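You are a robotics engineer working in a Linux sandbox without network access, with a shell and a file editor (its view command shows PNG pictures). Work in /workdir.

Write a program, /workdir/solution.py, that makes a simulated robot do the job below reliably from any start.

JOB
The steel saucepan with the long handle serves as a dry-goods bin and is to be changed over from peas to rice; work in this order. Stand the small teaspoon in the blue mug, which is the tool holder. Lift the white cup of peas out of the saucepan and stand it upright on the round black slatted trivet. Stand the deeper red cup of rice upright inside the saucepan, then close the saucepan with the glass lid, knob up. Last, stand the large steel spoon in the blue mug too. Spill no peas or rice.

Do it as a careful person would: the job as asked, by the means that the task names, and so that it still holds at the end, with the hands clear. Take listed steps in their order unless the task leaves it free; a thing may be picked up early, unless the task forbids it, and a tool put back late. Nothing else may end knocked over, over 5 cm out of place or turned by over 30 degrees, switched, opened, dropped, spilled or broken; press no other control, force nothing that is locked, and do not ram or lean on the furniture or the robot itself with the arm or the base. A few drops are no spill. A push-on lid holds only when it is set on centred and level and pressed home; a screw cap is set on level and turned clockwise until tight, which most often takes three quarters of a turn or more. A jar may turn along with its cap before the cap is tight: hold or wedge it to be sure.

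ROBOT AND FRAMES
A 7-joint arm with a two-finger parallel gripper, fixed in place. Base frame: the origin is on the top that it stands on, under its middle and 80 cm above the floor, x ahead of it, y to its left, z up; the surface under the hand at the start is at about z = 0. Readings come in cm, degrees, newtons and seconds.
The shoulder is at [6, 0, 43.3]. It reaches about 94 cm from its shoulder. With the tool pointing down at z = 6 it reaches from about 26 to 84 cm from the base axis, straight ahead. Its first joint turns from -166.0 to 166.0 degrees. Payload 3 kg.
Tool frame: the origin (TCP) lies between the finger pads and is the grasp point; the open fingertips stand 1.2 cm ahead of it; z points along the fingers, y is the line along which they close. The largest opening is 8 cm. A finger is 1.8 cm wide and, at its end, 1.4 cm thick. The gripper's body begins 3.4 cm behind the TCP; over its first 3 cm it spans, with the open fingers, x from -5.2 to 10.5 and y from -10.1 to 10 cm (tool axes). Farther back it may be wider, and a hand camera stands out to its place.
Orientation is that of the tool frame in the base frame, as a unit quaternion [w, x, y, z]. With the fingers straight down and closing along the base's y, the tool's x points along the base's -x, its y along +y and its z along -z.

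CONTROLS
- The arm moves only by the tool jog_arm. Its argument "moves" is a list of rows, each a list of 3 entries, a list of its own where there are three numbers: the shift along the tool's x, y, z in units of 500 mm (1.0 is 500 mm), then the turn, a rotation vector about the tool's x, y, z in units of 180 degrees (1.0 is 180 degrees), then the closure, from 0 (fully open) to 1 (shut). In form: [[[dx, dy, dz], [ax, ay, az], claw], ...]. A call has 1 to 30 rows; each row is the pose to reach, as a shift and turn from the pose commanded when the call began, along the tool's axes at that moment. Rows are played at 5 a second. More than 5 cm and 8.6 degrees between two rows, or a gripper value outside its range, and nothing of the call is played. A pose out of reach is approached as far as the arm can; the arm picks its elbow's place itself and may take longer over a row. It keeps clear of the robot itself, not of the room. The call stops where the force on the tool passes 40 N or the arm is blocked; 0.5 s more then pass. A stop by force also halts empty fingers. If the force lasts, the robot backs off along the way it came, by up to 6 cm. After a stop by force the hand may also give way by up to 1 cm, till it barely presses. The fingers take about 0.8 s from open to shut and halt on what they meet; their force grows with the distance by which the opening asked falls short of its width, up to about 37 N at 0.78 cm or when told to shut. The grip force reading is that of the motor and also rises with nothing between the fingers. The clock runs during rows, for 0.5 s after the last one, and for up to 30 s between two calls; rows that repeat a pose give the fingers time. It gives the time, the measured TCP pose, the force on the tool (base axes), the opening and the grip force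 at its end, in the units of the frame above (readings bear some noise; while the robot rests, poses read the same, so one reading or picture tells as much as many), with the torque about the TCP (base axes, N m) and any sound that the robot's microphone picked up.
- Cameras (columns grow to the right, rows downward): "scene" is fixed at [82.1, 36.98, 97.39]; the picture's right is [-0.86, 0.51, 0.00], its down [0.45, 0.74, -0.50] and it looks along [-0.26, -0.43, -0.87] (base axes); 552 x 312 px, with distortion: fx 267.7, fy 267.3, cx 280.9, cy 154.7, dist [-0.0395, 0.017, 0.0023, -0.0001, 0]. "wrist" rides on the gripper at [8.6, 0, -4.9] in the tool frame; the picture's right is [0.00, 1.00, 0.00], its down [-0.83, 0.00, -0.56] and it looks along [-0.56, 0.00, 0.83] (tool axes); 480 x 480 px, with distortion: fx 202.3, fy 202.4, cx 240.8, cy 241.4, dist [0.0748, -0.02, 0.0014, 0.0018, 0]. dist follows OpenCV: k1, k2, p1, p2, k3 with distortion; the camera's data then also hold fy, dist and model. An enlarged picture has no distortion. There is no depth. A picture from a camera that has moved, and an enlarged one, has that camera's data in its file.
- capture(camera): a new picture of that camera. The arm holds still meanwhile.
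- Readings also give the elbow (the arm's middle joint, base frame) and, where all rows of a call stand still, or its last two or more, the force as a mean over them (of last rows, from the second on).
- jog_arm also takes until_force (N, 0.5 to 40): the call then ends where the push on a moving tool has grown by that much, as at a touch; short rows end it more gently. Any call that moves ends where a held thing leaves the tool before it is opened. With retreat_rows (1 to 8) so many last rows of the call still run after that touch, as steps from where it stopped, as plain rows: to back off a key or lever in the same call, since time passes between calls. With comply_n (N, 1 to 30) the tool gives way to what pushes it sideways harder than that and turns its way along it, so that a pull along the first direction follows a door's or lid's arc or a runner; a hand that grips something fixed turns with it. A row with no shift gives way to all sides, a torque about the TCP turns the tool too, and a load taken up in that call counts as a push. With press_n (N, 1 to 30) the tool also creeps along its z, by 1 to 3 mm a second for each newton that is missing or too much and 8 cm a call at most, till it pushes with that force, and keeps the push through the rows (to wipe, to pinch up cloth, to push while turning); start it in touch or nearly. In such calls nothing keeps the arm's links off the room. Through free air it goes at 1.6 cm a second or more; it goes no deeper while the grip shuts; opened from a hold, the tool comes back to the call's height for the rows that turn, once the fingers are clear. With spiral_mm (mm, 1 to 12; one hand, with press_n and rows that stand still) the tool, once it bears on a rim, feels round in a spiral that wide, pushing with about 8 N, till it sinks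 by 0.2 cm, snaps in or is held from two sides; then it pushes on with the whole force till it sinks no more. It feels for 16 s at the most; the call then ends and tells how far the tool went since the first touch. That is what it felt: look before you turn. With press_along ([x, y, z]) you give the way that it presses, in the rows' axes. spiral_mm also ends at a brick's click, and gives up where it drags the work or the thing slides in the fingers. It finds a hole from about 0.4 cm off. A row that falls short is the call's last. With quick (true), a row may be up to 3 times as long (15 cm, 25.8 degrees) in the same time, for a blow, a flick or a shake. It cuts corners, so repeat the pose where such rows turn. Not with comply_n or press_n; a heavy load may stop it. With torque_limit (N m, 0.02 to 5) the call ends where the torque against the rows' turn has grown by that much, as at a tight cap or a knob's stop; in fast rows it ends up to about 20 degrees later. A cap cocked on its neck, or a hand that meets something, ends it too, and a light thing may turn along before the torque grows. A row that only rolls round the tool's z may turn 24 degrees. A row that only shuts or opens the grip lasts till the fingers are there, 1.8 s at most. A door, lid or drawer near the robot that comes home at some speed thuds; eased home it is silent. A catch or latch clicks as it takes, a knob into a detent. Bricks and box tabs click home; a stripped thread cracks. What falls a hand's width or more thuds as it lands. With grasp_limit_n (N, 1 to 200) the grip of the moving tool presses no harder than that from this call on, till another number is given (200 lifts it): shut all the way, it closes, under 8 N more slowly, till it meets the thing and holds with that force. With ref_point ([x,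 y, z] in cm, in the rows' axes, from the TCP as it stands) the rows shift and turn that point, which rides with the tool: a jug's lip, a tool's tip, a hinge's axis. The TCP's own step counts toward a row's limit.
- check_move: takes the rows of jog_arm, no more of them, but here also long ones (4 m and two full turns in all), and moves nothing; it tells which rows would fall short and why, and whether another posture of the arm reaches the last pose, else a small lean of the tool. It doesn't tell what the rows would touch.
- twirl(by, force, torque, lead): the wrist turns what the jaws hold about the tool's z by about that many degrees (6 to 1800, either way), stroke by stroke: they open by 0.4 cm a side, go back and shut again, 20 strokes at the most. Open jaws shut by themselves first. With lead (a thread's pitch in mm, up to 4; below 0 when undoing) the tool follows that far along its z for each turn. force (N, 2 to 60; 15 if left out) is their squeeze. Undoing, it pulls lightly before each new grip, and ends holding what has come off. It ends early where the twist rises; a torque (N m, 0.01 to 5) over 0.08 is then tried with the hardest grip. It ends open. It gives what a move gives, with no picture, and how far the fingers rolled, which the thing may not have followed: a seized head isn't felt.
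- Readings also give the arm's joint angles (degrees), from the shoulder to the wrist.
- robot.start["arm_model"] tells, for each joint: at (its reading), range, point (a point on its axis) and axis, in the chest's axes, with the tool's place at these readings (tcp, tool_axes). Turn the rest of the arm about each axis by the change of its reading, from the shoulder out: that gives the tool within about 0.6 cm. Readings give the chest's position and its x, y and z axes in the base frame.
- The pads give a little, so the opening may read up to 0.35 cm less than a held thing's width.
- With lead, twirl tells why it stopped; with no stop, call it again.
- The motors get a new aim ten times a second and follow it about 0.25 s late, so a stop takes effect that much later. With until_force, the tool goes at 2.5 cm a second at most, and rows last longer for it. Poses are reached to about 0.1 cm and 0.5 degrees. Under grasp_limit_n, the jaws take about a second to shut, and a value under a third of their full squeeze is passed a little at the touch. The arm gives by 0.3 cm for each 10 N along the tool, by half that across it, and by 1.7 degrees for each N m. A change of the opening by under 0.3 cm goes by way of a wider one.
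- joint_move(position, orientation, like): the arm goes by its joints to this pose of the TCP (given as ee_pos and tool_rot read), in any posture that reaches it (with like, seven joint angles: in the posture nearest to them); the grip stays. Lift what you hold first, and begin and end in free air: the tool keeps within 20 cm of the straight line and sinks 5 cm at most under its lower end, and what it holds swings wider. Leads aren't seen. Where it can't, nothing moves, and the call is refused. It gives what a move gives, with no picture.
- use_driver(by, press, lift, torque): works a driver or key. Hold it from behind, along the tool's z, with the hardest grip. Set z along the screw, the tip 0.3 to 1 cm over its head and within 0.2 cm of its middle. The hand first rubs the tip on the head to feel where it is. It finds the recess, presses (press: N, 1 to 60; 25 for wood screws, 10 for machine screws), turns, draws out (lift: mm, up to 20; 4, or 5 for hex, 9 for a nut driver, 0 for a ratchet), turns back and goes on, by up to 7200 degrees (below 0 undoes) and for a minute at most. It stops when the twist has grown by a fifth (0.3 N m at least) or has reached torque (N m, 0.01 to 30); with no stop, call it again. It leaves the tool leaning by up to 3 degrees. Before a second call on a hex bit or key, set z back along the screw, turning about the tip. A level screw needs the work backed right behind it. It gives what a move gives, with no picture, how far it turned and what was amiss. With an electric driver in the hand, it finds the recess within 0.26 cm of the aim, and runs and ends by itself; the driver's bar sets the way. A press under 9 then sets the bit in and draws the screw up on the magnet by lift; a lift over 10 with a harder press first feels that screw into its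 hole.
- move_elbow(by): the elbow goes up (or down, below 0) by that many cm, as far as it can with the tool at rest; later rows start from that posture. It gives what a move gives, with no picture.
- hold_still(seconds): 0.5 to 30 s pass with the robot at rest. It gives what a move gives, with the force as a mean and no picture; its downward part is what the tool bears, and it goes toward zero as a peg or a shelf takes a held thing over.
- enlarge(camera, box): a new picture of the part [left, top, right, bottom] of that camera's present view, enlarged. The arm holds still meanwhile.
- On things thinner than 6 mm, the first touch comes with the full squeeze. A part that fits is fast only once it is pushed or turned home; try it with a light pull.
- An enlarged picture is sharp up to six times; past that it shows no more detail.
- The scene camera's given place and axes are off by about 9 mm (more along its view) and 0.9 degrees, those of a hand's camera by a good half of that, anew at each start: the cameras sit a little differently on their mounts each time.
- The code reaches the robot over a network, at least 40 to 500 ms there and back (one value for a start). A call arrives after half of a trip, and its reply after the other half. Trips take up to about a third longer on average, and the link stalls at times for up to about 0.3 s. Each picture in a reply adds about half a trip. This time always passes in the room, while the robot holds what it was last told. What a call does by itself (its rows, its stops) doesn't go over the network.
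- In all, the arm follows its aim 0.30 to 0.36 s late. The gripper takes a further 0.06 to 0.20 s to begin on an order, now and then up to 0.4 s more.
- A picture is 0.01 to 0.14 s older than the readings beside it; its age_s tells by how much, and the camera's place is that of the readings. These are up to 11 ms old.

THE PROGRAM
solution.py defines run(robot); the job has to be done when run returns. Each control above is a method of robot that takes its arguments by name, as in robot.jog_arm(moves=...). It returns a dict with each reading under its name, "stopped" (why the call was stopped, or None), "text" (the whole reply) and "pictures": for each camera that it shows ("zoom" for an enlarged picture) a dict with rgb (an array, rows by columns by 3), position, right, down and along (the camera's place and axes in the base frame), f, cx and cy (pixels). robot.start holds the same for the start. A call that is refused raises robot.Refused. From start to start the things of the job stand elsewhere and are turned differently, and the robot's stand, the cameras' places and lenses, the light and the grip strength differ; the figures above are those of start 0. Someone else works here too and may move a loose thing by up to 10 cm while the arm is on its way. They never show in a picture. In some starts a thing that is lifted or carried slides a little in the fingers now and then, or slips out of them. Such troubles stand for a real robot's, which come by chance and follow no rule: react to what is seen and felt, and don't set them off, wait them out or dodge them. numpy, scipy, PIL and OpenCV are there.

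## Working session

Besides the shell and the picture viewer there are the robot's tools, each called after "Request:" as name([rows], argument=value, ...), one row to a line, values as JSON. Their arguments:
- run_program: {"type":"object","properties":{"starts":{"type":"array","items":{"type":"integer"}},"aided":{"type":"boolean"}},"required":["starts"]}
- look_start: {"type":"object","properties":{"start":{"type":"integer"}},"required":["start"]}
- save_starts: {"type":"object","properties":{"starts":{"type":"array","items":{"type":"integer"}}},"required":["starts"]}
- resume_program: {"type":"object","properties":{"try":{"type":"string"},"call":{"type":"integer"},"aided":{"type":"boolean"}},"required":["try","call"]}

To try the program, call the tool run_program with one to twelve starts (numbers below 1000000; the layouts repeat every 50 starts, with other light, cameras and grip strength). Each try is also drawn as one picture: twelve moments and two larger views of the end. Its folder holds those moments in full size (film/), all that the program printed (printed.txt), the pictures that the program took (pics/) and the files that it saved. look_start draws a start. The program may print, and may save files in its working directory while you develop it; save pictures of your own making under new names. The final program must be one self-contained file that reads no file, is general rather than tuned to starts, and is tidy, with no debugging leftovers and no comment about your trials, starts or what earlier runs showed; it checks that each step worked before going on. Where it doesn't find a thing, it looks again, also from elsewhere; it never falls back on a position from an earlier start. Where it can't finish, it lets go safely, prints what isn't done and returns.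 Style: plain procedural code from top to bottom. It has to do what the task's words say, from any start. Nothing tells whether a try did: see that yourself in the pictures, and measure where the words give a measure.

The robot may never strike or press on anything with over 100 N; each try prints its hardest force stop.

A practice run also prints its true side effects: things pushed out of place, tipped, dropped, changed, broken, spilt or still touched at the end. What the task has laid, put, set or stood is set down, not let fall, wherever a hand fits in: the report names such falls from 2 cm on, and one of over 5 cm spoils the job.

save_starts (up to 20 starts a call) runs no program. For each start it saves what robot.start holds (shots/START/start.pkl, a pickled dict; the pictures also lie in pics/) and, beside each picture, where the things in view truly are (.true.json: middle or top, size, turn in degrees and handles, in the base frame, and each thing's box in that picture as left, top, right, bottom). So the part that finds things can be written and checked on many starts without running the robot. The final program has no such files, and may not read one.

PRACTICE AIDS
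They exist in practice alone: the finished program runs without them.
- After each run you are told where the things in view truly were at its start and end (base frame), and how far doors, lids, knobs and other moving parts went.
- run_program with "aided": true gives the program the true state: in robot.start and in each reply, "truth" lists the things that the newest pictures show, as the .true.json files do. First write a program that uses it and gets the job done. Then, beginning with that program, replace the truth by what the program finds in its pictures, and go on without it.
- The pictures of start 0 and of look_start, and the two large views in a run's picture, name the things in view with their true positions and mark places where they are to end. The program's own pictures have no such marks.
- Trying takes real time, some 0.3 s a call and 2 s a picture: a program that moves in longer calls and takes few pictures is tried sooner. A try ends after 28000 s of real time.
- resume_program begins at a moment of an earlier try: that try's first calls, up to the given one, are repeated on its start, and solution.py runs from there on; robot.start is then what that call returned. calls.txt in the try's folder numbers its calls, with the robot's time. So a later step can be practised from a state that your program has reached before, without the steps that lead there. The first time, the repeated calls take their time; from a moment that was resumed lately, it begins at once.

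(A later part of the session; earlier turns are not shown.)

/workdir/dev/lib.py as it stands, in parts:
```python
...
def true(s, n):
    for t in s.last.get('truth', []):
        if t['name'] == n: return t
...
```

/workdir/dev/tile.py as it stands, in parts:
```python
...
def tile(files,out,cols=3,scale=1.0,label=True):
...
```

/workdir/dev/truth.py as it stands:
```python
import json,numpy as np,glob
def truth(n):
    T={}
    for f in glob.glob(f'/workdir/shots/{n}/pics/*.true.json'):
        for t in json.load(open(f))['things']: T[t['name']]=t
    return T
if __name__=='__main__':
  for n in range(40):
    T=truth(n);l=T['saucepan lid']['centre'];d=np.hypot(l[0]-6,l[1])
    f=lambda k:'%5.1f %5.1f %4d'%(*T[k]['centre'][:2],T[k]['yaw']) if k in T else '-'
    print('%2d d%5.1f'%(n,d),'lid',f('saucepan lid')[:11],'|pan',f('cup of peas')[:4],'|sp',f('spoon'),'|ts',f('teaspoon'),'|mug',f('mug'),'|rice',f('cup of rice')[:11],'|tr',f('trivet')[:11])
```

```bash
cd /workdir; cat dev/parts/5_skills.py
```

```text
# ---------------------------------------------------------------- cups and lid: take and set down

HOVER = 10 * UP


def lower(job, goal):
    """Go down into a narrow place, and stop at anything that is in the way."""
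    if not jog(job, goal, step=1.5, until_force=5) and job.tool[2] > goal[2] + 0.5:
        raise Trouble("something is in the hand's way")


def front_bias(job, tool):
    """A cost for a hand that reaches in behind the things, where the stove and the kitchen's other things stand."""
    return depth(job, carried(HAND, tool)).max() / 10


def plan_cup_pinch(job, name):
    radius, height, slope = CUP_WALLS[name]
    plans = []
    for side, flip in product(job.edge[3] + np.arange(-60, 61, 15), (-1, 1)):
        place = job.spots[name][:3] + radius * unit(side) + height * UP
        tool = pose(place, wrist_yaw(side + 90 * flip, place), 0, slope * flip)
        if in_reach(tool):
            room = clearance(job, [tool], 2.2, [name, "saucepan"] if name == "pea cup" else [name])
            towards_lid = -unit(tool[3]) @ unit(bearing(job.spots["lid"] - job.spots["trivet"]))
            if room > 0.2:
                plans.append((front_bias(job, tool) - min(room, 2) - towards_lid, [shifted(tool, HOVER), tool]))
    return choose(job, plans)


def plan_knob_grasp(job):
    place = job.spots["lid"][:3] + KNOB_HEIGHT * UP
    plans = []
    for yaw, lean in product(outward(place) + np.arange(-90, 181, 30), (0, 12, 22, 30, 36, 42)):
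        tool = pose(place, yaw, -lean)
        if in_reach(tool) and clearance(job, [tool], 7, ["lid"]) > 0.6:
            plans.append((effort(job, tool), [shifted(tool, HOVER), tool]))
    return choose(job, plans)


def take(job, name, poses, opening):
    """Close on a cup or on the lid at the last of the poses, and lift it a little."""
    job.opening = opening
    go(job, poses[0], rest=3, grasp_limit_n=FULL_GRIP)
    lower(job, poses[-1])
    check_unmoved(job, name)
    grip(job)
    top, radius = BULK[name][0, 2:]
    hull = placed(np.vstack([ring(radius, 0, 24), ring(radius, top, 24)]), job.spots[name])
    across = axes(job.tool)[:, 0]    # the fingers centre the thing only along the line on which they close
    job.held, job.grasp = name, (shifted(poses[-1], across * (across @ (job.tool - poses[-1])[:3])), job.spots[name])
    job.load = np.c_[(hull - poses[-1][:3]) @ axes(poses[-1]), np.zeros(len(hull))]
    go(job, shifted(job.tool, 2 * UP), step=0.5)


def plan_set_down(job, support, height, above):
    """Poses that stand the held thing, as level as it was taken, at that height over the middle of the support."""
    grasp, spot = job.grasp
    plans = []
    for swing in range(-180, 180, 15):
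        place = job.spots[support][:3] + height * UP + turning(UP, swing) @ (grasp[:3] - spot[:3])
        tool = pose(place, wrist_yaw(grasp[3] + swing, place), *grasp[4:])
        room = clearance(job, [tool], job.reply["grip_width"] + 2, [support, "rice cup"]) if in_reach(tool) else 0
        if room > 0.2:
            cost = effort(job, tool) + front_bias(job, tool) / 3 - min(room, 2) + max(0, 30 - span(place)) / 5
            plans.append((cost, [shifted(tool, above * UP), tool]))
    return choose(job, plans)


def set_down(job, support, height, above, opening):
    name = job.held
    _, goal = line_up(job, support, plan_set_down, support, height, above)
    lower(job, shifted(goal, 1.5 * UP))
    check_unmoved(job, support)
    if not touch(job, shifted(goal, -1.2 * UP), 4):
        raise Trouble(f"the {support} is not under the {name}")
    job.spots[name] = np.r_[job.spots[support][:2], height, 0]
    release(job, opening)
    withdraw(job, 4 * UP)


def stands_on(job, name, support, height, within):
    return span(job.spots[name] - job.spots[support]) < within and job.spots[name][2] == height


def move_cup(job, name, support, height, above):
    if job.held != name:
        take(job, name, line_up(job, name, plan_cup_pinch, name), 2.2)
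    set_down(job, support, height, above, 2.0)
    locate(job, name)
    if not stands_on(job, name, support, height, 3.5):
        raise Trouble(f"the {name} does not stand in the middle of the {support}")


# ---------------------------------------------------------------- sliding things along the counter


def fingertip_pose(point, yaw, lean):
    """The pose, camera up by the lean, in which the lowest edge of the fingertips is at a point."""
    tool = pose(point, yaw, -lean)
    return shifted(tool, -axes(tool) @ [-0.9 * np.sign(lean), 0, FINGERTIP])


def drag(job, name, force, planner, *details):
    """Press the shut fingertips onto a thing and slide it."""
    hover, start, end = line_up(job, name, planner, *details)
    job.opening = FINGERS_TOGETHER
    go(job, hover, rest=3, grasp_limit_n=FULL_GRIP)
    lower(job, shifted(start, 1.5 * UP))
    check_unmoved(job, name)
    if touch(job, shifted(start, -1.0 * UP), 2):
        press = dict(press_n=force, press_along=(-UP @ axes(job.tool)).tolist())
        jog(job, rest=5, **press)
        jog(job, shifted(end, (job.tool[2] - end[2]) * UP), step=0.6, turn=2.5, rest=2, **press)
        job.spots[name] = job.spots[name] + np.r_[(end - start)[:2] / 2, 0, 0]
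    withdraw(job, 3 * UP)
    locate(job, name)


def plan_lid_drag(job):
    lid = job.spots["lid"]
    plans = []
    for aside, lean, goal in product((0, -15, 15, -30, 30), (30, 36, 42), (81, 83, 84.5)):
        pull = outward(lid) + 180 + aside
        shift = (distance(lid) - goal) / np.cos(np.radians(aside)) * unit(pull)
        start = fingertip_pose(lid[:3] + 8.45 * unit(pull) + 1.15 * UP, wrist_yaw(pull - aside / 2, lid), lean)
        slide = between(start, [shifted(start, shift)], 2, 8)
        rims = np.array([(*(lid[:3] + tool[:3] - start[:3]), 9) for tool in slide])
        if distance(lid) > goal and in_reach(start) and 7 < depth(job, rims[-1]) < 18.5:
            room = clearance(job, [start] + slide, 0, ["lid"])
            crowded = max(0, 0.5 - gap(rims, obstacles(job, ["lid"])))
            if room > 0.3:
                cost = abs(aside) / 15 + lean / 12 + goal / 3 + 3 * crowded
                plans.append((cost, [shifted(start, HOVER), start, slide[-1]]))
    return choose(job, plans)


# ---------------------------------------------------------------- spoons

PRESS_POINTS = np.array([(6.2, 0, 1.4), (-6.5, 0, 0.3), (-2, 0, 1.0)])    # on the large spoon: bowl, handle, neck

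# A hold on a spoon: the sides of the hand that the bowl may be on (1: the camera's), how far from its end the handle
# is pinched, and the angle to which it is raised.
HOLDS_FOR_MUG = {"teaspoon": ((-1, 1), 3.2, 64), "large spoon": ((-1, 1), 4.2, 64)}


def section(name, pinch):
    """The width of a lying spoon, and the height of its edges, that far from the handle's end."""
    length, half, top = SPOON_SIDE.T * SPOON_SCALE[name]
    return 1.95 * np.interp(pinch, length - length[0], half), np.interp(pinch, length - length[0], top) - 0.1


def pinch_plans(job, name, spot, hold, margin=0.0):
    sides, pinch, _ = hold
    place = placed(np.array([[pinch - 9.5 * SPOON_SCALE[name], 0, FINGERTIP]]), spot)[0]
    plans = []
    for rank, side in enumerate(sides):
        tool = pose(place, wrist_yaw(spot[3] + 90 + 90 * side, place))
        swung = [pose(place, tool[3] + way * 8 * margin) for way in (-1, 1)]
        if in_reach(*swung, spare=0.4 + margin) and depth(job, place) > 1.5 + margin:
            room = clearance(job, [tool], section(name, pinch)[0] + 1.2, [name])
            if room > 0.5 + margin / 2:
                plans.append((rank - min(room, 3) / 2, [shifted(tool, HOVER), tool]))
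    return plans


def plan_pinch(job, name, hold):
    return choose(job, pinch_plans(job, name, job.spots[name], hold))


def spoon_room(job, name, spot):
    """How near a spoon lying at that spot comes to other things or to the edges of the free strip of the counter."""
    balls = np.c_[placed(BULK[name][:, :3] * [1, 1, 0], spot), BULK[name][:, 3]]
    inward = depth(job, balls)
    return min(gap(balls, obstacles(job, [name])), inward.min() - 1, 25 - inward.max())


def slid(spot, point, slide):
    """A spot or a pose after a turn about a point and a shift; the slide is [x, y, z, turn]."""
    return np.r_[point + slide[:3] + turning(UP, slide[3]) @ (spot[:3] - point), spot[3] + slide[3], spot[4:]]


def plan_spoon_drag(job, name):
    """The shortest slide that brings a spoon to where its handle can be pinched."""
    spot, slides = job.spots[name], []
    for rank, point in enumerate(placed(PRESS_POINTS * SPOON_SCALE[name], spot)):
        starts = [fingertip_pose(point, outward(point) + yaw, lean)
                  for yaw, lean in product(range(-105, 196, 15), (0, -18, 20, 32, 42))]
        starts = [tool for tool in starts if in_reach(tool) and clearance(job, [tool], 0, [name]) > 0.5]
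        if starts and depth(job, point) > 0.8:
            for ahead, left, turn in product(range(-26, 15, 2), range(-14, 15, 2), range(-90, 91, 30)):
                slide = np.r_[turning(UP, outward(spot)) @ [ahead, left, 0], turn]
                slides.append((span(slide) + abs(turn) / 2.5 + 4 * rank, point, slide, starts))
    slides.sort(key=lambda slide: slide[0])
    least = min(0.6, spoon_room(job, name, spot) - 0.2)
    for margin, (_, point, slide, starts) in product((1.5, 0.5), slides):
        goal = slid(spot, point, slide)
        if (spoon_room(job, name, goal) > margin / 2 and pinch_plans(job, name, goal, HOLDS_FOR_MUG[name], margin)
                and all(spoon_room(job, name, slid(spot, point, part * slide)) > least for part in np.arange(0.1, 1, 0.1))):
            plans = []
            for start in starts:
                end = slid(start, point, slide)
                room = clearance(job, [start] + between(start, [end], 3, 15), 0, [name]) if in_reach(end) else 0
                if room > 0.5:
                    plans.append((effort(job, start) - min(room, 2), [shifted(start, HOVER), start, end]))
            poses = choose(job, plans)
            if poses:
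                return poses
    return None


def held_points(job, points, hinges):
    """Points of the held spoon in the tool frame. A hinge is its angle from level, the place of the pinch and its skew."""
    hinges = np.asarray(hinges, float)[..., None, :]
    along = points[:, 0] + 9.5 * SPOON_SCALE[job.held] - hinges[..., 1]
    height = section(job.held, hinges[..., 1])[1]
    above = points[:, 2] - height
    cos, sin = np.cos(np.radians(hinges[..., 0])), np.sin(np.radians(hinges[..., 0]))
    return np.stack([job.side * (along * cos + above * sin), points[:, 1] + along * np.radians(hinges[..., 2]),
                     FINGERTIP - height + along * sin - above * cos], -1)


def hanging_depth(job, hinges):
    """How far the held spoon reaches ahead of the tool's origin."""
    return held_points(job, OUTLINES[job.held][0], hinges)[..., 2].max(-1)


def set_hinge(job, hinge):
    job.hinge = np.array(hinge, float)
    job.load = np.c_[held_points(job, BULK[job.held][:, :3] * [1, 1, 0.5], hinge), BULK[job.held][:, 3]]


def measure_hinge(job, view):
    """See how the spoon sits in the fingers."""
    outline, frame = OUTLINES[job.held][0], axes(job.tool)
    edge = outline[15:-15] if job.hinge[0] > 0 else np.vstack([outline[-22:-1], outline[:22]])
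    hinge, score = climb([view], lambda hinges: [job.tool[:3] + held_points(job, edge, hinges) @ frame.T],
                         job.hinge, (2.5, 0.12 if job.side * job.hinge[0] > 0 else 0, 0.4), 9)
    if score > SEEN:
        set_hinge(job, hinge)
    return score > SEEN


def pinch_lightly(job, name, low, width):
    """Press a spoon flat, then close on its edges so lightly that it can swing in the fingers."""
    touch(job, low, 3)
    go(job, shifted(job.tool, 0.6 * UP), step=0.2)
    job.opening = width + 1.2
    jog(job, rest=2)
    touch(job, shifted(low, -0.6 * UP), 2)
    for _ in range(10):
        job.opening = width
        if job.tool[2] > low[2] + 0.4:
            break
        jog(job, rest=3)
        if 1.2 < job.reply["finger_force"] < 3.6:
            return
        job.opening, width = width + 0.5, width + min(job.reply["finger_force"] - 2.4, 5) / 80
        jog(job, rest=2)
    release(job, width + 1.2)
    raise Trouble(f"the fingers get no hold on the {name}")


def take_spoon(job, name, hold):
    """Pinch the handle, raise it with the bowl left on the counter, and hold the spoon fast at that angle."""
    for _ in range(4):
        if plan_pinch(job, name, hold):
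            break
        if plan_pinch(job, name, HOLDS_FOR_MUG[name]):
            take_spoon(job, name, HOLDS_FOR_MUG[name])
            lay_down(job, hold)
        else:
            drag(job, name, 4, plan_spoon_drag, name)
    hover, low = line_up(job, name, plan_pinch, name, hold)
    width, height = section(name, hold[1])
    job.opening = FINGERS_TOGETHER
    go(job, hover, rest=3, grasp_limit_n=FULL_GRIP)
    lower(job, shifted(low, (height + 1) * UP))
    check_unmoved(job, name)
    pinch_lightly(job, name, low, width)
    job.held, job.side = name, 1 if abs(wrap(low[3] - job.spots[name][3])) > 90 else -1
    set_hinge(job, [hold[2], hold[1], 0])
    go(job, shifted(job.tool, (hanging_depth(job, job.hinge) - FINGERTIP) * UP), step=0.8, rest=3)
    job.opening = FINGERS_TOGETHER    # from so narrow an opening the gripper takes no notice of an order to shut
    jog(job, rest=3)
    measure_hinge(job, look(job))
    go(job, shifted(job.tool, 2 * UP))


def plan_lay_down(job, hold):
    """Poses that lay the held spoon on a free spot, clear of the lid's way, where it can be taken with that hold."""
    name, lean = job.held, job.hinge[0] - np.clip(job.hinge[0], -50, 50)
    plans = []
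    for far, inward, turn in product(range(46, 76, 3), (7, 11, 15, 19), range(0, 360, 30)):
        place = SHOULDER * [1, 1, 0] + far * unit(job.edge[3] - 90)
        spot = np.r_[place + (depth(job, place) - inward) * unit(job.edge[3]), job.edge[3] + turn]
        room = min(spoon_room(job, name, spot), 72 - distance(placed(SPOON_SIDE * SPOON_SCALE[name], spot)).max())
        if room < 1 or not pinch_plans(job, name, spot, hold, 1.5):
            continue
        for cost, (_, low) in pinch_plans(job, name, spot, ((job.side,), job.hinge[1], 0), 0.5):
            start = pose(low, low[3], -job.side * lean)
            start[2] -= np.min(held_points(job, OUTLINES[name][0], job.hinge) @ axes(start)[2]) + low[2]
            plans.append((cost - min(room, 4) + effort(job, start), [shifted(start, 3 * UP), start, low]))
    return choose(job, plans)


def lay_down(job, hold):
    name, poses = job.held, plan_lay_down(job, hold)
    if poses is None:
        raise Trouble(f"there is no room to lay the {name} down")
    above, start, low = poses
    travel(job, above)
    touch(job, start, 4, 0.5)
    grip(job, 1)
    yaw = low[3] + 90 + 90 * job.side
    job.held, job.spots[name] = None, np.r_[low[:2] + (9.5 * SPOON_SCALE[name] - job.hinge[1]) * unit(yaw)[:2], 0, yaw]
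    jog(job, shifted(low, 0.4 * UP), step=0.8, turn=3, until_force=10)
    release(job, section(name, job.hinge[1])[0] + 1.2)
    withdraw(job, 3 * UP)
    locate(job, name)


def plan_into_mug(job):
    """Poses to see the mug from and to lower the held spoon into it, with its handle leaning back a little."""
    mug = job.spots["mug"]
    tip = held_points(job, SPOON_SIDE[-1:] * SPOON_SCALE[job.held], job.hinge)[0]
    slant = np.degrees(np.arctan2(job.side * tip[0], tip[2] - FINGERTIP))
    plans = []
    for swing, tilt in product(range(-90, 91, 15), (4, 8, 12, 16, 20)):
        heading = outward(mug) + swing
        tool = pose(mug, wrist_yaw(heading + 90 - 90 * job.side, mug), job.side * (slant + tilt))
        ahead = 1.0 if job.in_mug else tilt / 7 - 2
        aside = 0.7 * np.sin(2.1 * job.attempt) * len(job.in_mug)
        tool[:3] += ahead * unit(heading) + aside * unit(heading + 90) + MUG_FLOOR * UP - axes(tool) @ tip
        if in_reach(tool, shifted(tool, -1.5 * UP)) and clearance(job, [tool], 3, ["mug"]) > 0.5:
            above = shifted(tool, (11 + 5 * len(job.in_mug)) * UP)
            plans.append((abs(swing) / 30 + abs(tilt - 7) / 4, [shifted(above, -8 * (job.side > 0) * unit(heading)), above, tool]))
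    return choose(job, plans)


def stand_spoon(job, name):
    if job.held and (job.attempt % 3 == 2 or not plan_into_mug(job)):
        lay_down(job, HOLDS_FOR_MUG[name])
    if not job.held:
        take_spoon(job, name, HOLDS_FOR_MUG[name])
    line_up(job, "mug", plan_into_mug)
    measure_hinge(job, look(job))
    poses = plan_into_mug(job)
    if poses is None:
        raise Trouble("the hand finds no way to the mug")
    go(job, poses[1])
    if not touch(job, shifted(poses[2], -1.5 * UP), 2, 0.4) or job.tool[2] > poses[2][2] + 1.5:
        go(job, shifted(job.tool, (poses[1][2] - job.tool[2]) * UP), step=1.5)
        raise Trouble(f"the {name} does not go down onto the mug's floor")
    check_unmoved(job, "mug")
    release(job, 3.0)
    withdraw(job, -4 * axes(job.tool)[:, 2])
    job.spots[name], score = search([look(job)], name, job.spots["mug"], 16, taken_by_others(job, name))
    if score > SEEN + 0.13:
        raise Trouble(f"the {name} has fallen beside the mug")
    job.in_mug.append(name)
    del job.spots[name]
```

```bash
cd /workdir; cat dev/parts/6_walk.py dev/parts/7_run.py; cat dev/log.py
```

```text
# ---------------------------------------------------------------- a lid beyond the hand's reach
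#
# The large spoon, held by its bowl, walks it closer: the handle's end slips under the rim, twists to raise it, and
# swings the lid about its far edge, to the left and to the right by turns.

HOLD_FOR_WALKING = ((-1,), 15.7, -62)
SKIRT = 8.05    # the radius of the ring on which the lid stands
SLIDE_OFF = 0.5    # how far the lid slides down the handle in a stroke
TWIST = -35    # of the handle, which raises its right edge
HANDLE_END = ring(0.6, 0, 24) + [-8.9, 0, 0]


def wedge_pose(job, edge, toward, heading, pitch, twist=0.0):
    """The pose in which the handle's end rests on the counter, with its foremost point towards a bearing at the edge."""
    hinge = np.r_[-pitch - 45, job.hinge[1:]]
    frame = turning(UP, heading) @ turning([0, 1, 0], pitch) @ turning([1, 0, 0], twist) @ turning([0, 1, 0], hinge[0])
    frame = frame * [1, -1, -1]
    end = held_points(job, HANDLE_END, hinge) @ frame.T
    front = end[np.argmax(end @ unit(toward))]
    return pose_with_axes(np.r_[edge[:2] - front[:2], -end[:, 2].min()], frame, heading + 180)


def plan_wait_at_lid(job):
    """Poses that set the handle's end down in front of the lid."""
    lid, plans = job.spots["lid"], []
    for aside, radius in product((-30, -20, -10, 0, 10), (14, 18, 22)):
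        heading = outward(lid) + aside
        edge = lid[:3] - radius * unit(heading)
        tool = wedge_pose(job, edge, heading, heading, 22)
        if depth(job, edge) > 2 and in_reach(tool) and clearance(job, [tool], 4) > 1:
            plans.append((abs(aside + 10) + radius, [shifted(tool, 5 * UP), tool]))
    return choose(job, plans)


def stroke_poses(job, toward, swing, heading):
    """The poses of one stroke, which comes at the lid's middle along a bearing and then swings that bearing round."""
    far_edge = job.spots["lid"][:3] + SKIRT * unit(toward)
    # How much of the swing is done, how far the handle's end is from the lid's middle, its pitch, how much it is twisted.
    stages = [(0, 11, 20, 0), (0, 10, 17, 0), (0, 8.05, 17, 0), (0, 8.05, 17, 0.5), (0, 8.05, 17, 1), (0.33, 8.05, 17, 1),
              (0.67, 8.05, 17, 1), (1, 8.05, 17, 1), (1, 8.1, 17, 0.5), (1, 8.2, 17, 0), (1, 11, 17, 0), (1, 12, 22, 0)]
    return [wedge_pose(job, far_edge - (SKIRT + radius) * unit(toward + swing * done), toward + swing * done, heading, pitch,
                       TWIST * twisted) for done, radius, pitch, twisted in stages]


def remoteness(job, centre):
    """A cost for the lid's place: far away, or off the free lane along the counter's front."""
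    crowding = max(0, 3 - gap(np.array([[*centre[:3], 9]]), obstacles(job, ["lid"])))
    return distance(centre) + 0.04 * (depth(job, centre) - 10) ** 2 + 2 * crowding


def plan_stroke(job):
    """The poses of the most useful stroke that the arm can make."""
    centre, ahead = job.spots["lid"][:3], outward(job.spots["lid"])
    strokes = []
    for toward, swing in product(ahead + np.arange(-90, 91, 5), (-28, -18, 18, 28)):
        after = centre + (SKIRT + SLIDE_OFF) * unit(toward) - SKIRT * unit(toward + swing)
        inward = depth(job, centre + SKIRT * unit(toward) - 20 * unit(toward + np.array([0, swing])))
        if inward.min() > 0.8 and inward.max() < 26 and 5 < depth(job, after) < 18:
            cost = remoteness(job, after)
            for heading in ahead + np.arange(-40, 41, 5):
                slant = heading - toward - np.array([0, swing])    # positive: the raised edge is the inner one
                if slant.min() > -36 and slant.max() < 55:
                    strokes.append((cost + max(0, abs(slant - 10).max() - 20) / 60, toward, swing, heading))
    for _, *stroke in sorted(strokes):
        if in_reach(*stroke_poses(job, *stroke)[2:5:2], spare=0.1, wrist_turn=175):
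            poses = stroke_poses(job, *stroke)
            if clearance(job, poses, 4) > 0.5 and arm_can(job, poses[:1] + poses[2:8]):
                job.stroke = (round(stroke[0] - ahead), stroke[1], round(stroke[2] - ahead), (centre + (SKIRT + SLIDE_OFF) * unit(stroke[0]) - SKIRT * unit(stroke[0] + stroke[1])).round(1))
                return poses
    return None


def measure_resting_spoon(job, view):
    """See where the fingers have the bowl, while the handle's end rests on the counter."""
    outline, frame = OUTLINES[job.held][0], axes(job.tool)
    edge = np.vstack([outline[-19:-1], outline[:19]])
    pinches, angles = np.linspace(13, 18, 11), np.arange(-85, -45, 0.25)
    heights = held_points(job, HANDLE_END, [(angle, pinch, 0) for pinch in pinches for angle in angles]) @ frame[2] + job.tool[2]
    resting = angles[abs(heights.min(1)).reshape(len(pinches), -1).argmin(1)]

    def hinges(trials):
        return np.c_[np.interp(trials[:, 0], pinches, resting), trials]

    best, score = climb([view], lambda trials: [job.tool[:3] + held_points(job, edge, hinges(trials)) @ frame.T],
                        job.hinge[1:], (0.15, 0.5), 7)
    set_hinge(job, hinges(np.array([best if score > SEEN else job.hinge[1:]]))[0])
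    return score > SEEN


def walk_lid(job):
    if job.held and job.hinge[0] > 0:
        lay_down(job, HOLD_FOR_WALKING)
    if not job.held:
        take_spoon(job, "large spoon", HOLD_FOR_WALKING)
    _, rest = line_up(job, "lid", plan_wait_at_lid)
    go(job, rest, step=1)
    farthest = distance(job.spots["lid"]) + 1.5
    for _ in range(40):
        grip(job, 1)
        go(job, rest, step=0.8, rest=2)
        grip(job)
        view = look(job)
        measure_resting_spoon(job, view)
        if not sight(job, [view], "lid", 12, (0,)):
            raise Trouble("the lid is not in sight of the spoon")
        if distance(job.spots["lid"]) < 91:
            return
        poses = distance(job.spots["lid"]) < farthest and plan_stroke(job)
        if not poses:
            break
        *poses, rest = poses
        go(job, shifted(job.tool, 2 * UP), shifted(poses[0], 2.5 * UP), step=2, turn=6)
        go(job, *poses[:5], step=0.7, turn=5)
        go(job, *poses[5:], step=0.7, turn=6)
    raise Trouble("the lid is beyond the reach of the spoon")


# ---------------------------------------------------------------- the job

TRIES = 14


def close_saucepan(job):
    if job.held != "lid":
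        fetch_lid(job)
        take(job, "lid", line_up(job, "lid", plan_knob_grasp), 7.0)
    set_down(job, "saucepan", LID_SEAT, 5, 7.0)
    locate(job, "lid")
    if not stands_on(job, "lid", "saucepan", LID_SEAT, 0.7):
        raise Trouble("the lid does not sit squarely on the saucepan")


def fetch_lid(job):
    """Bring the lid to where the hand reaches its knob."""
    for _ in range(6):
        if distance(job.spots["lid"]) > 90 and not plan_lid_drag(job):
            walk_lid(job)
        if job.held:
            lay_down(job, HOLDS_FOR_MUG[job.held])
        if plan_knob_grasp(job):
            return
        drag(job, "lid", 10, plan_lid_drag)


def back_off(job):
    if job.tool[2] < 30:
        jog(job, shifted(job.tool, 6 * UP), step=1.5)
    if not job.held:
        job.opening = 8.0
        jog(job, shifted(job.tool, (6 if job.tool[2] < 20 else 0) * UP), grasp_limit_n=FULL_GRIP)


def let_go(job):
    """Put down what the hand holds, and take the hand clear."""
    back_off(job)
    if job.held in SPOON_SCALE:
        lay_down(job, HOLDS_FOR_MUG[job.held])
    elif job.held:
        travel(job, shifted(job.grasp[0], 3 * UP))
        touch(job, shifted(job.grasp[0], -1.2 * UP), 4)
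        release(job, job.reply["grip_width"] + 2)
        withdraw(job, 4 * UP)


def carry_out(job, step, *details):
    """Try a step until it has worked; False if it never does."""
    for job.attempt in range(TRIES):
        try:
            if job.attempt:
                back_off(job)
            if job.spots:
                straighten_arm(job)
            step(job, *details)
            return True
        except (Trouble, job.robot.Refused) as trouble:
            print(f"Trouble: {trouble}.")
    return False


def run(robot):
    job = SimpleNamespace(robot=robot, mount=np.zeros(6), spots={}, in_mug=[], held=None, load=None, opening=8.0)
    joints = robot.start["joint angles"]
    note(job, robot.start, joints[0] + joints[2] - joints[6])
    steps = [("looking over the counter", survey),
             ("teaspoon into the mug", stand_spoon, "teaspoon"),
             ("pea cup onto the trivet", move_cup, "pea cup", "trivet", TRIVET_TOP, 5),
             ("rice cup into the saucepan", move_cup, "rice cup", "saucepan", PAN_FLOOR, 11),
             ("lid onto the saucepan", close_saucepan),
             ("large spoon into the mug", stand_spoon, "large spoon")]
    while steps and carry_out(job, *steps[0][1:]):
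        steps.pop(0)
    if steps:
        carry_out(job, let_go)
        print(f"Not done: {', '.join(step[0] for step in steps)}.")


# ======== development wrapper (not part of the final program)
import sys as _sys, time as _time, json as _json
_LOG = open("log.txt", "w"); _T = {}; _N = [0]
def L(*a):
    print(*a, file=_LOG, flush=True)
def _r(v, n=1): return np.round(np.asarray(v, float), n).tolist()
class _Spy:
    def __init__(s, robot): s._r = robot; s.start = robot.start; s.Refused = robot.Refused
    def __getattr__(s, name):
        f = getattr(s._r, name)
        def call(**k):
            r = f(**k); _N[0] += 1
            fr = _sys._getframe(1); chain = []
            while fr and len(chain) < 5: chain.append(fr.f_code.co_name); fr = fr.f_back
            chain = [c for c in chain if c not in ('jog', 'go', 'carry_out', '_run', 'run', 'w')]
            if name == 'check_move':
                if "every row is in reach" not in r['text']: L(_N[0], 'check', chain[2:3], r['text'][:170].replace('\n', ' '))
                return r
            ch = []
            for t in r.get('truth', []):
                if t['name'] in ('teaspoon', 'spoon', 'mug', 'cup of peas', 'cup of rice', 'saucepan', 'saucepan lid', 'trivet'):
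                    v = (t['centre'], t['yaw'], t['tilt'])
                    o = _T.get(t['name'])
                    if o is None or np.abs(np.subtract(o[0], v[0])).max() > .15 or abs(o[2] - v[2]) > 1: ch.append(f"{t['name']}{v}".replace(' ', '')); _T[t['name']] = v
            if name == 'jog_arm':
                L(_N[0], '<'.join(chain[:2]), {a: b for a, b in k.items() if a not in ('moves', 'press_along')} or '', _r(r['ee_pos'], 2), 'F', _r(r['contact_force']), 'w', r['grip_width'], ('f%.1f' % r['finger_force'] if 0.4 < r['finger_force'] < 30 else ''), ('J%s' % np.round(r['joint angles']).astype(int).tolist() if 'travel' in chain[:1] and abs(r['joint angles'][2]) > 45 else ''), r['stopped'] or '', 'OOR' if 'out of reach' in r['text'] else '', [l for l in r['text'].split('\n') if 'sound' in l or 'heard' in l] or '', *ch)
            else: L(_N[0], name, *ch)
            return r
        return call
def TRUE(name): return _T.get(name)
def _wrap(name, show):
    f = globals()[name]
    def w(*a, **k):
        t = _time.time(); r = f(*a, **k); L('   *', name, show(a, r), '%.1fs' % (_time.time() - t)); return r
    globals()[name] = w
_wrap('search', lambda a, r: (a[1], _r(r[0], 2), round(float(r[1]), 2)))
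_wrap('read_survey', lambda a, r: (r, _r(a[0].mount, 2), _r(a[0].edge)))
_wrap('climb', lambda a, r: 0) if 0 else 0
_mh = measure_hinge
def measure_hinge(job, view):
    import pickle
    pickle.dump(dict(given=view.given, tool=job.tool, mount=job.mount, hinge=job.hinge, held=job.held, side=job.side, truth=dict(_T), width=job.reply['grip_width']), open('hinge%03d.pkl' % _N[0], 'wb'))
    return _mh(job, view)
_wrap('measure_hinge', lambda a, r: (bool(r), _r(a[0].hinge, 2)))
_wrap('measure_resting_spoon', lambda a, r: (bool(r), _r(a[0].hinge, 2)))
_wrap('plan_stroke', lambda a, r: r and a[0].stroke)
for _n in [n for n in list(globals()) if n.startswith('plan_') and n != 'plan_stroke']:
    _wrap(_n, lambda a, r: r and [_r(p) for p in r[1:]] if isinstance(r, list) else r)
_run = run
def run(robot):
    _run(_Spy(robot))
```

```bash
cd /workdir; cp -r dev/parts dev/parts_050; python dev/truth.py 2>/dev/null | head -50; ls runs | tail -12; ls runs/050_start12* | head -30; ls shots/12 shots/12/pics; cat dev/offline.py dev/util.py dev/tile.py
```

```text
 0 d 85.2 lid  91.0   5.1 |pan  67. |sp  65.5   7.0  106 |ts  70.4  -6.0   -3 |mug  83.8 -22.1 -116 |rice  49.4 -23.4 |tr  28.8   2.9
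 1 d 84.8 lid  90.8   0.3 |pan  57. |sp  59.3   4.5  143 |ts  76.0   4.2  -95 |mug  75.0 -22.8  -90 |rice  40.6 -30.6 |tr  28.5   0.3
 2 d113.1 lid 119.1  -0.5 |pan  77. |sp  80.0  -6.5    2 |ts  85.3   1.9    6 |mug  92.5 -19.9  -86 |rice  60.0 -20.8 |tr  45.6   5.2
 3 d 90.3 lid  96.3   1.9 |pan  62. |sp  61.3   2.1  -75 |ts  74.0   3.0  180 |mug  80.0 -22.8  -90 |rice  44.2 -11.2 |tr  25.9   2.2
 4 d100.3 lid 106.3   2.9 |pan  67. |sp  57.8   5.1   73 |ts  70.7   9.7  -37 |mug  85.0 -22.8  -90 |rice  51.0 -13.0 |tr  33.6   0.1
 5 d109.3 lid 115.3   2.8 |pan  67. |sp  69.7  -0.1  180 |ts  84.1   4.9   88 |mug  85.0 -22.8  -90 |rice  49.4 -26.3 |tr  33.8  -7.7
 6 d 92.1 lid  98.1   0.8 |pan  57. |sp  66.1  -5.4   -5 |ts  60.9   8.6   43 |mug  75.7 -19.5  -87 |rice  41.6 -18.1 |tr  26.7   0.7
 7 d 96.5 lid 102.5   0.3 |pan  62. |sp  64.7  -0.1  180 |ts  70.3   9.3 -149 |mug  77.5 -21.0 -103 |rice  45.2 -20.5 |tr  27.1   7.4
 8 d 87.5 lid  93.5   0.9 |pan  57. |sp  51.5  -1.4  -21 |ts  73.3  -1.5   92 |mug  73.2 -19.3  -73 |rice  41.3 -26.4 |tr  29.6   1.5
 9 d 83.3 lid  89.3   1.6 |pan  57. |sp  55.2   2.9   78 |ts  69.3   5.9   62 |mug  75.0 -22.8  -90 |rice  39.3 -18.4 |tr  40.0   3.0
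10 d 93.2 lid  99.1   5.1 |pan  52. |sp  60.1  -4.8   11 |ts  81.6  -0.4 -116 |mug  68.0 -22.0   93 |rice  34.4 -20.6 |tr  26.8   1.4
11 d 81.6 lid  87.5   4.6 |pan  47. |sp  49.7   0.0 -180 |ts  65.8  -1.1  -92 |mug  65.0 -22.8  -90 |rice  31.0 -13.0 |tr  30.0   3.0
12 d105.5 lid  74.2  80.5 |pan  60. |sp  57.5  50.4   43 |ts  53.7  58.0 -135 |mug  76.2  44.0  -45 |rice  50.1  19.8 |tr  15.7  22.9
13 d 90.6 lid  96.5   4.0 |pan  57. |sp  56.9   3.4  -50 |ts  79.3   5.7   79 |mug  75.0 -22.8  -90 |rice  41.7 -33.6 |tr  26.2   2.5
14 d108.1 lid 114.0   3.3 |pan  77. |sp  69.3   4.2 -125 |ts  82.1   0.0  -79 |mug  92.3 -25.1  -92 |rice  59.5 -21.8 |tr  40.1   2.4
15 d 79.5 lid  85.4   3.1 |pan  47. |sp  56.6   9.0   -7 |ts  54.9   0.2   -4 |mug  64.0 -19.5   83 |rice  29.4 -23.8 |tr  26.8   6.0
16 d 88.4 lid  94.4   1.0 |pan  62. |sp  70.6  -3.6  -12 |ts  65.9   4.9  -11 |mug  80.0 -22.8  -90 |rice  46.5 -16.4 |tr  41.6   3.0
17 d 79.2 lid  85.2   1.5 |pan  47. |sp  49.7  -0.1  180 |ts  56.6  11.9    9 |mug  63.4 -18.3  -93 |rice  30.5 -24.8 |tr  25.7   5.3
18 d 98.9 lid 104.8   4.8 |pan  67. |sp  70.4  -2.6  -21 |ts  78.6   8.7 -167 |mug  85.0 -22.8  -90 |rice  51.0 -13.0 |tr  29.4   4.8
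19 d102.9 lid 108.8   4.0 |pan  67. |sp  65.2   4.8  105 |ts  79.7  -3.5  -10 |mug  85.2 -21.4   94 |rice  51.2 -19.7 |tr  31.4   2.0
20 d 84.4 lid  90.4  -0.7 |pan  57. |sp  55.0   4.9   42 |ts  73.5  -0.8   86 |mug  75.0 -22.8  -90 |rice  41.2 -26.8 |tr  31.6   5.9
21 d 87.9 lid  93.8   3.6 |pan  57. |sp  64.3   9.8  176 |ts  69.0   3.0  180 |mug  72.3 -16.6   98 |rice  40.4 -16.1 |tr  34.9   3.7
22 d101.6 lid 107.6   1.8 |pan  62. |sp  82.4  -4.4  163 |ts  65.3   9.7 -142 |mug  80.0 -22.8  -90 |rice  46.0 -26.0 |tr  24.9   5.4
23 d 87.5 lid  93.5   1.6 |pan  57. |sp  53.0   4.1   48 |ts  77.5   3.3   91 |mug  73.6 -20.0   80 |rice  41.0 -13.0 |tr  29.4   5.7
24 d 83.3 lid  89.2   3.8 |pan  47. |sp  50.8  -2.5   24 |ts  55.7   7.4  176 |mug  63.6 -22.0   97 |rice  30.1 -31.4 |tr  24.1   5.0
25 d104.3 lid  76.4  76.9 |pan  53. |sp  39.0  42.4  140 |ts  64.8  53.9   61 |mug  67.3  36.1 -134 |rice  38.2  19.8 |tr  21.7  29.2
26 d 85.7 lid  91.7  -1.3 |pan  57. |sp  72.2   2.4   74 |ts  50.7   8.1   10 |mug  71.3 -22.6   91 |rice  39.3 -23.2 |tr  25.9   3.4
27 d110.6 lid 116.6   3.2 |pan  77. |sp  79.7  -0.1  180 |ts  86.8   5.8  171 |mug  93.5 -19.2    3 |rice  62.1 -14.4 |tr  38.7   2.1
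28 d110.2 lid 116.2   1.8 |pan  77. |sp  79.7  -0.1  180 |ts  89.0   3.0  180 |mug  91.5 -10.7   85 |rice  61.1 -30.8 |tr  42.8  -7.1
29 d 89.6 lid  95.6   1.2 |pan  57. |sp  56.3   5.1  -98 |ts  75.2   4.6   91 |mug  74.8 -16.1   87 |rice  41.0 -13.0 |tr  32.4   5.1
30 d 86.7 lid  92.7   0.6 |pan  47. |sp  53.3  -4.4  -15 |ts  75.0   4.3  -30 |mug  62.9 -22.8 -180 |rice  29.7 -18.1 |tr  25.4   4.5
31 d107.6 lid 113.5   4.3 |pan  67. |sp  68.1  -3.6    7 |ts  79.0   3.0  180 |mug  85.0 -22.8  -90 |rice  49.4 -16.9 |tr  33.0   1.5
32 d104.0 lid 109.9   5.2 |pan  57. |sp  53.6   4.6  -89 |ts  82.1   3.3    1 |mug  74.2 -16.2 -109 |rice  40.5 -16.2 |tr  36.0   4.1
33 d107.4 lid 113.4   2.0 |pan  62. |sp  68.1  -5.3    2 |ts  63.2   3.4    7 |mug  79.0 -19.8  -71 |rice  46.0 -13.0 |tr  30.6   3.9
34 d 90.9 lid  96.9   1.9 |pan  62. |sp  60.8   5.8   95 |ts  74.1   5.2   85 |mug  80.0 -22.8  -90 |rice  45.8 -11.5 |tr  26.8   4.9
35 d 91.9 lid  97.9   0.4 |pan  57. |sp  59.7  -0.1  180 |ts  57.3   7.7  157 |mug  74.2 -19.4  -82 |rice  41.2 -20.3 |tr  27.0   4.2
36 d 96.5 lid 102.5   2.8 |pan  67. |sp  55.9   2.3 -119 |ts  75.7   9.8 -158 |mug  85.0 -22.8  -90 |rice  49.9 -24.4 |tr  26.8   1.6
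37 d110.8 lid 116.8   0.0 |pan  77. |sp  79.7  -0.1  180 |ts  81.8  10.2  -18 |mug  93.4 -11.4   68 |rice  61.0 -13.0 |tr  50.4   4.9
38 d 87.9 lid  93.8   5.0 |pan  57. |sp  54.5   7.7   25 |ts  73.0   7.2   98 |mug  73.6 -21.5   -3 |rice  39.3 -29.9 |tr  26.4  -5.1
39 d 85.6 lid  91.5   3.0 |pan  62. |sp  52.8   2.9  -72 |ts  70.1  11.6    2 |mug  79.3 -24.1  -84 |rice  44.7 -21.7 |tr  26.5  -0.6
047_start19
048_start26
049_start0
049_start1
049_start19
049_start31
050_start0
050_start12
050_start20
050_start23
050_start4
050_start6
calls.txt
film
film.png
hinge049.pkl
hinge057.pkl
log.txt
pics
printed.txt
solution.py
shots/12:
pics
start.pkl

shots/12/pics:
000_scene.json
000_scene.png
000_scene.true.json
000_wrist.json
000_wrist.png
000_wrist.true.json
import sys; sys.path.insert(0,'/workdir'); sys.path.insert(0,'/workdir/dev')
import numpy as np, importlib.util
src=''.join(open(f).read() for f in sorted(__import__('glob').glob('/workdir/dev/parts/*.py')))
M={}; exec(compile(src,'parts','exec'),M); globals().update({k:v for k,v in M.items() if not k.startswith('__')})
M['arm_can']=lambda job,stops: True
M['choose']=lambda job,plans: min(plans,key=lambda p:p[0])[1] if plans else None
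from truth import truth
def make(n):
    T=truth(n); c=lambda k,z=0: np.r_[T[k]['centre'][:2],z,0.]
    S={}
    S['pea cup']=c('cup of peas',.5); S['saucepan']=c('cup of peas'); S['rice cup']=c('cup of rice'); S['lid']=c('saucepan lid'); S['trivet']=c('trivet')
    S['mug']=c('mug')-1.9*np.r_[unit(np.float64(T['mug']['yaw'])),0]
    for a,b in (('large spoon','spoon'),('teaspoon','teaspoon')): S[a]=np.r_[T[b]['centre'][:2],0,T[b]['yaw']]
    across=T['saucepan']['yaw']+180.
    job=SimpleNamespace(spots=S,in_mug=[],held=None,load=None,opening=8.,attempt=0,tool=pose([60,0,40],45),edge=np.r_[S['saucepan'][:3]+32.85*unit(np.float64(across)),across])
    S['mug'][3]=T['mug']['yaw']; job.mugyaw=T['mug']['yaw']
    return job
def after_cups(job):
    S=job.spots; S.pop('teaspoon',0); job.in_mug=['teaspoon']
    S['pea cup']=np.r_[S['trivet'][:2],1.8,0]; S['rice cup']=np.r_[S['saucepan'][:2],.5,0]
def after_lid(job): job.spots['lid']=np.r_[job.spots['saucepan'][:2],9.1,0]
def way(job,name):
    if plan_pinch(job,name,HOLDS_FOR_MUG[name]): return '.'
    return 'd' if plan_spoon_drag(job,name) else 'X'
import json,cv2,numpy as np,sys
sys.path.insert(0,'/workdir/dev')
from lib import proj
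from tile import tile
def loadpic(f):
    j=json.load(open(f.replace('.png','.json')))
    p={k:(np.array(v,float) if isinstance(v,list) else v) for k,v in j.items()}
    p['rgb']=cv2.imread(f)[:,:,::-1].copy();return p
def plane(p,o,ex,ey,xr,yr,res):
    xs=np.arange(xr[0],xr[1],res);ys=np.arange(yr[1],yr[0],-res)
    X,Y=np.meshgrid(xs,ys);P=np.array(o)+X[...,None]*np.array(ex)+Y[...,None]*np.array(ey)
    uv=proj(p,P.reshape(-1,3)).reshape(*X.shape,2).astype(np.float32)
    im=cv2.remap(p['rgb'][:,:,::-1],uv[...,0],uv[...,1],cv2.INTER_CUBIC)
    im=(255*(im/255.)**0.6).astype(np.uint8)
    for x in range(int(np.ceil(xr[0])),int(xr[1])+1):
        c=int((x-xr[0])/res);im[::6,c:c+1]=(0,255,0);cv2.putText(im,str(x),(c+2,12),0,0.4,(0,255,255),1)
    for y in range(int(np.ceil(yr[0])),int(yr[1])+1):
        r=int((yr[1]-y)/res);im[r:r+1,::6]=(0,255,0);cv2.putText(im,str(y),(2,r-2),0,0.4,(0,255,255),1)
    return im
import sys,cv2,numpy as np,os
def tile(files,out,cols=3,scale=1.0,label=True):
    ims=[]
    for f in files:
        im=cv2.imread(f) if isinstance(f,str) else f
        if scale!=1: im=cv2.resize(im,None,fx=scale,fy=scale,interpolation=cv2.INTER_AREA if scale<1 else cv2.INTER_CUBIC)
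        if label and isinstance(f,str): cv2.putText(im,os.path.basename(f)[:-4],(3,14),0,0.45,(0,255,255),1)
        ims.append(im)
    H=max(i.shape[0] for i in ims);W=max(i.shape[1] for i in ims)
    rows=(len(ims)+cols-1)//cols
    o=np.zeros((rows*H,cols*W,3),np.uint8)
    for k,im in enumerate(ims): o[k//cols*H:k//cols*H+im.shape[0],k%cols*W:k%cols*W+im.shape[1]]=im
    cv2.imwrite(out,o)
if __name__=='__main__':
    tile(sys.argv[4:],sys.argv[1],int(sys.argv[2]),float(sys.argv[3]))
```

```bash
cd /workdir; python - <<'E'
import sys; sys.path.insert(0,'dev')
from tile import tile
tile([f'shots/{n}/pics/000_scene.png' for n in (12,25,0,22)],'/tmp/a.png',2,1.6)
import json
for n in (12,25,0):
    t=json.load(open(f'shots/{n}/pics/000_scene.true.json'))
    t=t if isinstance(t,list) else t.get('things',t)
    print(n,[x['name'] for x in t])
E
cat runs/050_start12/printed.txt | tail -30; grep -n "set_down\|travel" runs/050_start12/log.txt | sed -n 1,60p | cut -c1-220
```

```text
12 ['teaspoon', 'mug', 'cup of peas', 'trivet', 'cup of rice', 'saucepan', 'saucepan lid', 'spoon', 'quail egg', 'quail egg', 'aluminium pot', 'quail egg', 'quail egg', 'quail egg', 'quail egg', 'quail egg']
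25 ['teaspoon', 'mug', 'cup of peas', 'trivet', 'cup of rice', 'saucepan', 'saucepan lid', 'spoon', 'quail egg', 'quail egg', 'quail egg', 'aluminium pot', 'quail egg', 'quail egg', 'quail egg', 'quail egg']
0 ['teaspoon', 'mug', 'cup of peas', 'trivet', 'cup of rice', 'saucepan', 'saucepan lid', 'spoon', 'quail egg', 'quail egg', 'quail egg', 'quail egg', 'quail egg', 'aluminium pot', 'quail egg', 'quail egg']
Trouble: something is in the hand's way.
Trouble: something is in the hand's way.
Trouble: something is in the hand's way.
Trouble: something is in the hand's way.
Trouble: something is in the hand's way.
Trouble: something is in the hand's way.
Trouble: something is in the hand's way.
Trouble: something is in the hand's way.
Trouble: something is in the hand's way.
Trouble: something is in the hand's way.
Trouble: something is in the hand's way.
Trouble: something is in the hand's way.
Trouble: something is in the hand's way.
Trouble: something is in the hand's way.
Not done: pea cup onto the trivet, rice cup into the saucepan, lid onto the saucepan, large spoon into the mug.
24:17 travel<line_up  [50.82, 54.92, 12.39] F [0.3, 0.6, 0.7] w 8.02     
29:21 travel<line_up  [50.46, 54.73, 12.16] F [0.0, 0.0, 0.3] w 8.02     
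44:34 travel<line_up  [54.05, 57.51, 11.21] F [-0.2, 0.6, 0.4] w 8.02     
49:38 travel<line_up  [53.95, 57.33, 11.22] F [-0.6, 0.8, -0.8] w 8.02     
65:52 travel<line_up  [72.11, 43.57, 23.15] F [-0.4, -0.3, -0.4] w 0.77      teaspoon([73.2,44.3,18.2],33.0,96)
70:56 travel<line_up  [72.39, 43.43, 23.18] F [-0.3, 0.1, -0.6] w 0.77      teaspoon([73.5,44.1,18.2],34.0,96)
85:68 travel<line_up  [57.44, 37.34, 17.16] F [-0.3, 0.4, 0.2] w 7.98     
90:72 travel<line_up  [57.66, 36.95, 17.49] F [-0.4, 0.5, -0.1] w 7.98     
97:   * plan_set_down [[13.6, 27.1, 8.7, 209.8, 0.0, 8.0]] 0.5s
98:79 travel<line_up  [13.64, 27.58, 14.25] F [5.7, 14.8, 15.4] w 0.46      cupofpeas([16.2,23.6,11.9],-148.0,7)
102:   * plan_set_down [[13.5, 26.8, 8.7, 209.8, 0.0, 8.0]] 0.4s
103:83 travel<line_up  [13.55, 27.33, 13.96] F [7.3, 25.2, 21.0] w 0.57      cupofpeas([16.2,23.5,11.6],-145.0,7)
104:84 lower<set_down {'until_force': 5} [13.67, 27.56, 14.02] F [8.7, 4.3, 8.1] w 0.54   stopped in row 1: the force on the tool changed by as much as was asked; the commanded pose now lies on the row's line, as far alo
106:   * plan_set_down [[13.5, 26.8, 8.7, 209.8, 0.0, 8.0]] 0.3s
107:87 travel<line_up  [13.7, 27.41, 14.13] F [4.1, 14.5, 17.2] w 0.42      cupofpeas([16.3,23.5,11.9],-148.0,7)
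111:   * plan_set_down [[13.5, 26.8, 8.7, 209.8, 0.0, 8.0]] 0.5s
112:91 travel<line_up  [13.64, 27.23, 14.05] F [6.2, 25.9, 25.1] w 0.5     
113:92 lower<set_down {'until_force': 5} [13.85, 27.54, 13.97] F [8.3, 4.8, 9.3] w 0.47   stopped in row 1: the force on the tool passed its limit at 42 N (the readings are from after the stop); the commanded pose is now
115:   * plan_set_down [[13.5, 26.8, 8.7, 209.8, 0.0, 8.0]] 0.4s
116:95 travel<line_up  [13.84, 27.3, 14.15] F [6.5, 14.9, 15.7] w 0.35      cupofpeas([16.3,23.5,12.0],-148.0,4)
120:   * plan_set_down [[13.5, 26.8, 8.7, 209.8, 0.0, 8.0]] 0.4s
121:99 travel<line_up  [13.61, 27.2, 14.09] F [9.2, 20.8, 18.5] w 0.47     
122:100 lower<set_down {'until_force': 5} [13.79, 27.35, 14.24] F [9.8, 3.4, 4.7] w 0.4   stopped in row 1: the force on the tool changed by as much as was asked; the commanded pose now lies on the row's line, as far alo
124:   * plan_set_down [[13.5, 26.8, 8.7, 209.8, 0.0, 8.0]] 0.3s
125:103 travel<line_up  [13.79, 27.26, 14.25] F [5.4, 11.6, 17.1] w 0.35      cupofpeas([16.2,23.5,12.1],-148.0,5)
129:   * plan_set_down [[13.5, 26.8, 8.7, 209.8, 0.0, 8.0]] 0.4s
130:107 travel<line_up  [13.49, 27.26, 14.02] F [8.2, 21.1, 22.4] w 0.51     
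131:108 lower<set_down {'until_force': 5} [13.7, 27.61, 13.57] F [6.8, 3.5, 8.8] w 0.55   stopped in row 2: the force on the tool changed by as much as was asked; the commanded pose now lies on the row's line, as far alo
133:   * plan_set_down [[13.5, 26.8, 8.7, 209.8, 0.0, 8.0]] 0.3s
134:111 travel<line_up  [13.74, 27.39, 14.19] F [4.4, 12.0, 15.4] w 0.39      cupofpeas([16.2,23.6,12.1],-148.0,5)
138:   * plan_set_down [[13.5, 26.8, 8.7, 209.8, 0.0, 8.0]] 0.5s
139:115 travel<line_up  [13.55, 27.27, 14.04] F [7.7, 23.3, 21.4] w 0.47      cupofpeas([16.0,23.5,12.0],-147.0,5)
140:116 lower<set_down {'until_force': 5} [13.66, 27.51, 13.66] F [7.1, 3.3, 10.3] w 0.52   stopped in row 1: the force on the tool changed by as much as was asked; the commanded pose now lies on the row's line, as far a
142:   * plan_set_down [[13.5, 26.8, 8.7, 209.8, 0.0, 8.0]] 0.3s
143:119 travel<line_up  [13.72, 27.37, 14.11] F [5.5, 12.5, 15.7] w 0.38      cupofpeas([16.1,23.6,12.2],-148.0,5)
147:   * plan_set_down [[13.5, 26.8, 8.7, 209.8, 0.0, 8.0]] 0.5s
148:123 travel<line_up  [13.49, 27.27, 14.01] F [6.9, 22.6, 20.2] w 0.48     
149:124 lower<set_down {'until_force': 5} [13.64, 27.52, 13.44] F [8.1, 3.7, 9.6] w 0.57   stopped in row 2: the force on the tool changed by as much as was asked; the commanded pose now lies on the row's line, as far al
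151:   * plan_set_down [[13.5, 26.8, 8.7, 209.8, 0.0, 8.0]] 2.6s
152:127 travel<line_up  [13.74, 27.23, 14.13] F [6.5, 11.2, 15.1] w 0.4      cupofpeas([16.1,23.5,12.5],-148.0,5)
156:   * plan_set_down [[13.5, 26.8, 8.7, 209.8, 0.0, 8.0]] 0.4s
157:131 travel<line_up  [13.55, 27.21, 13.89] F [8.3, 19.8, 18.3] w 0.54      cupofpeas([16.0,23.5,12.3],-146.0,6)
158:132 lower<set_down {'until_force': 5} [13.7, 27.44, 13.43] F [7.5, 4.2, 8.8] w 0.55   stopped in row 2: the force on the tool changed by as much as was asked; the commanded pose now lies on the row's line, as far alo
160:   * plan_set_down [[13.5, 26.8, 8.7, 209.8, 0.0, 8.0]] 0.3s
161:135 travel<line_up  [13.7, 27.4, 14.05] F [6.0, 14.0, 13.4] w 0.35      cupofpeas([16.0,23.7,12.5],-148.0,4)
165:   * plan_set_down [[13.5, 26.8, 8.7, 209.8, 0.0, 8.0]] 0.5s
166:139 travel<line_up  [13.59, 27.16, 14.04] F [7.8, 22.7, 18.5] w 0.42      cupofpeas([16.0,23.6,12.3],-146.0,2)
167:140 lower<set_down {'until_force': 5} [13.76, 27.36, 13.4] F [8.6, 3.3, 7.7] w 0.48   stopped in row 2: the force on the tool changed by as much as was asked; the commanded pose now lies on the row's line, as far alo
169:   * plan_set_down [[13.5, 26.8, 8.7, 209.8, 0.0, 8.0]] 0.3s
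170:143 travel<line_up  [13.81, 27.23, 14.09] F [4.1, 8.3, 12.7] w 0.31      cupofpeas([16.1,23.6,12.4],-149.0,3)
174:   * plan_set_down [[13.5, 26.8, 8.7, 209.8, 0.0, 8.0]] 0.4s
175:147 travel<line_up  [13.56, 27.17, 13.9] F [6.4, 18.9, 16.7] w 0.41     
176:148 lower<set_down {'until_force': 5} [13.68, 27.37, 13.59] F [8.5, 2.6, 6.3] w 0.42   stopped in row 2: the force on the tool changed by as much as was asked; the commanded pose now lies on the row's line, as far al
178:   * plan_set_down [[13.5, 26.8, 8.7, 209.8, 0.0, 8.0]] 0.3s
179:151 travel<line_up  [13.74, 27.22, 13.95] F [5.2, 7.4, 13.2] w 0.33      cupofpeas([16.1,23.6,12.4],-149.0,4)
183:   * plan_set_down [[13.5, 26.8, 8.7, 209.8, 0.0, 8.0]] 0.4s
184:155 travel<line_up  [13.61, 27.11, 13.94] F [8.5, 15.9, 17.0] w 0.37     
185:156 lower<set_down {'until_force': 5} [13.73, 27.29, 13.74] F [7.0, 1.5, 7.7] w 0.37   stopped in row 1: the force on the tool changed by as much as was asked; the commanded pose now lies on the row's line, as far al
187:   * plan_set_down [[13.5, 26.8, 8.7, 209.8, 0.0, 8.0]] 0.9s
188:159 travel<line_up  [13.7, 27.39, 14.14] F [5.1, 12.5, 14.4] w 0.32      cupofpeas([15.9,23.7,12.8],-149.0,3)
```

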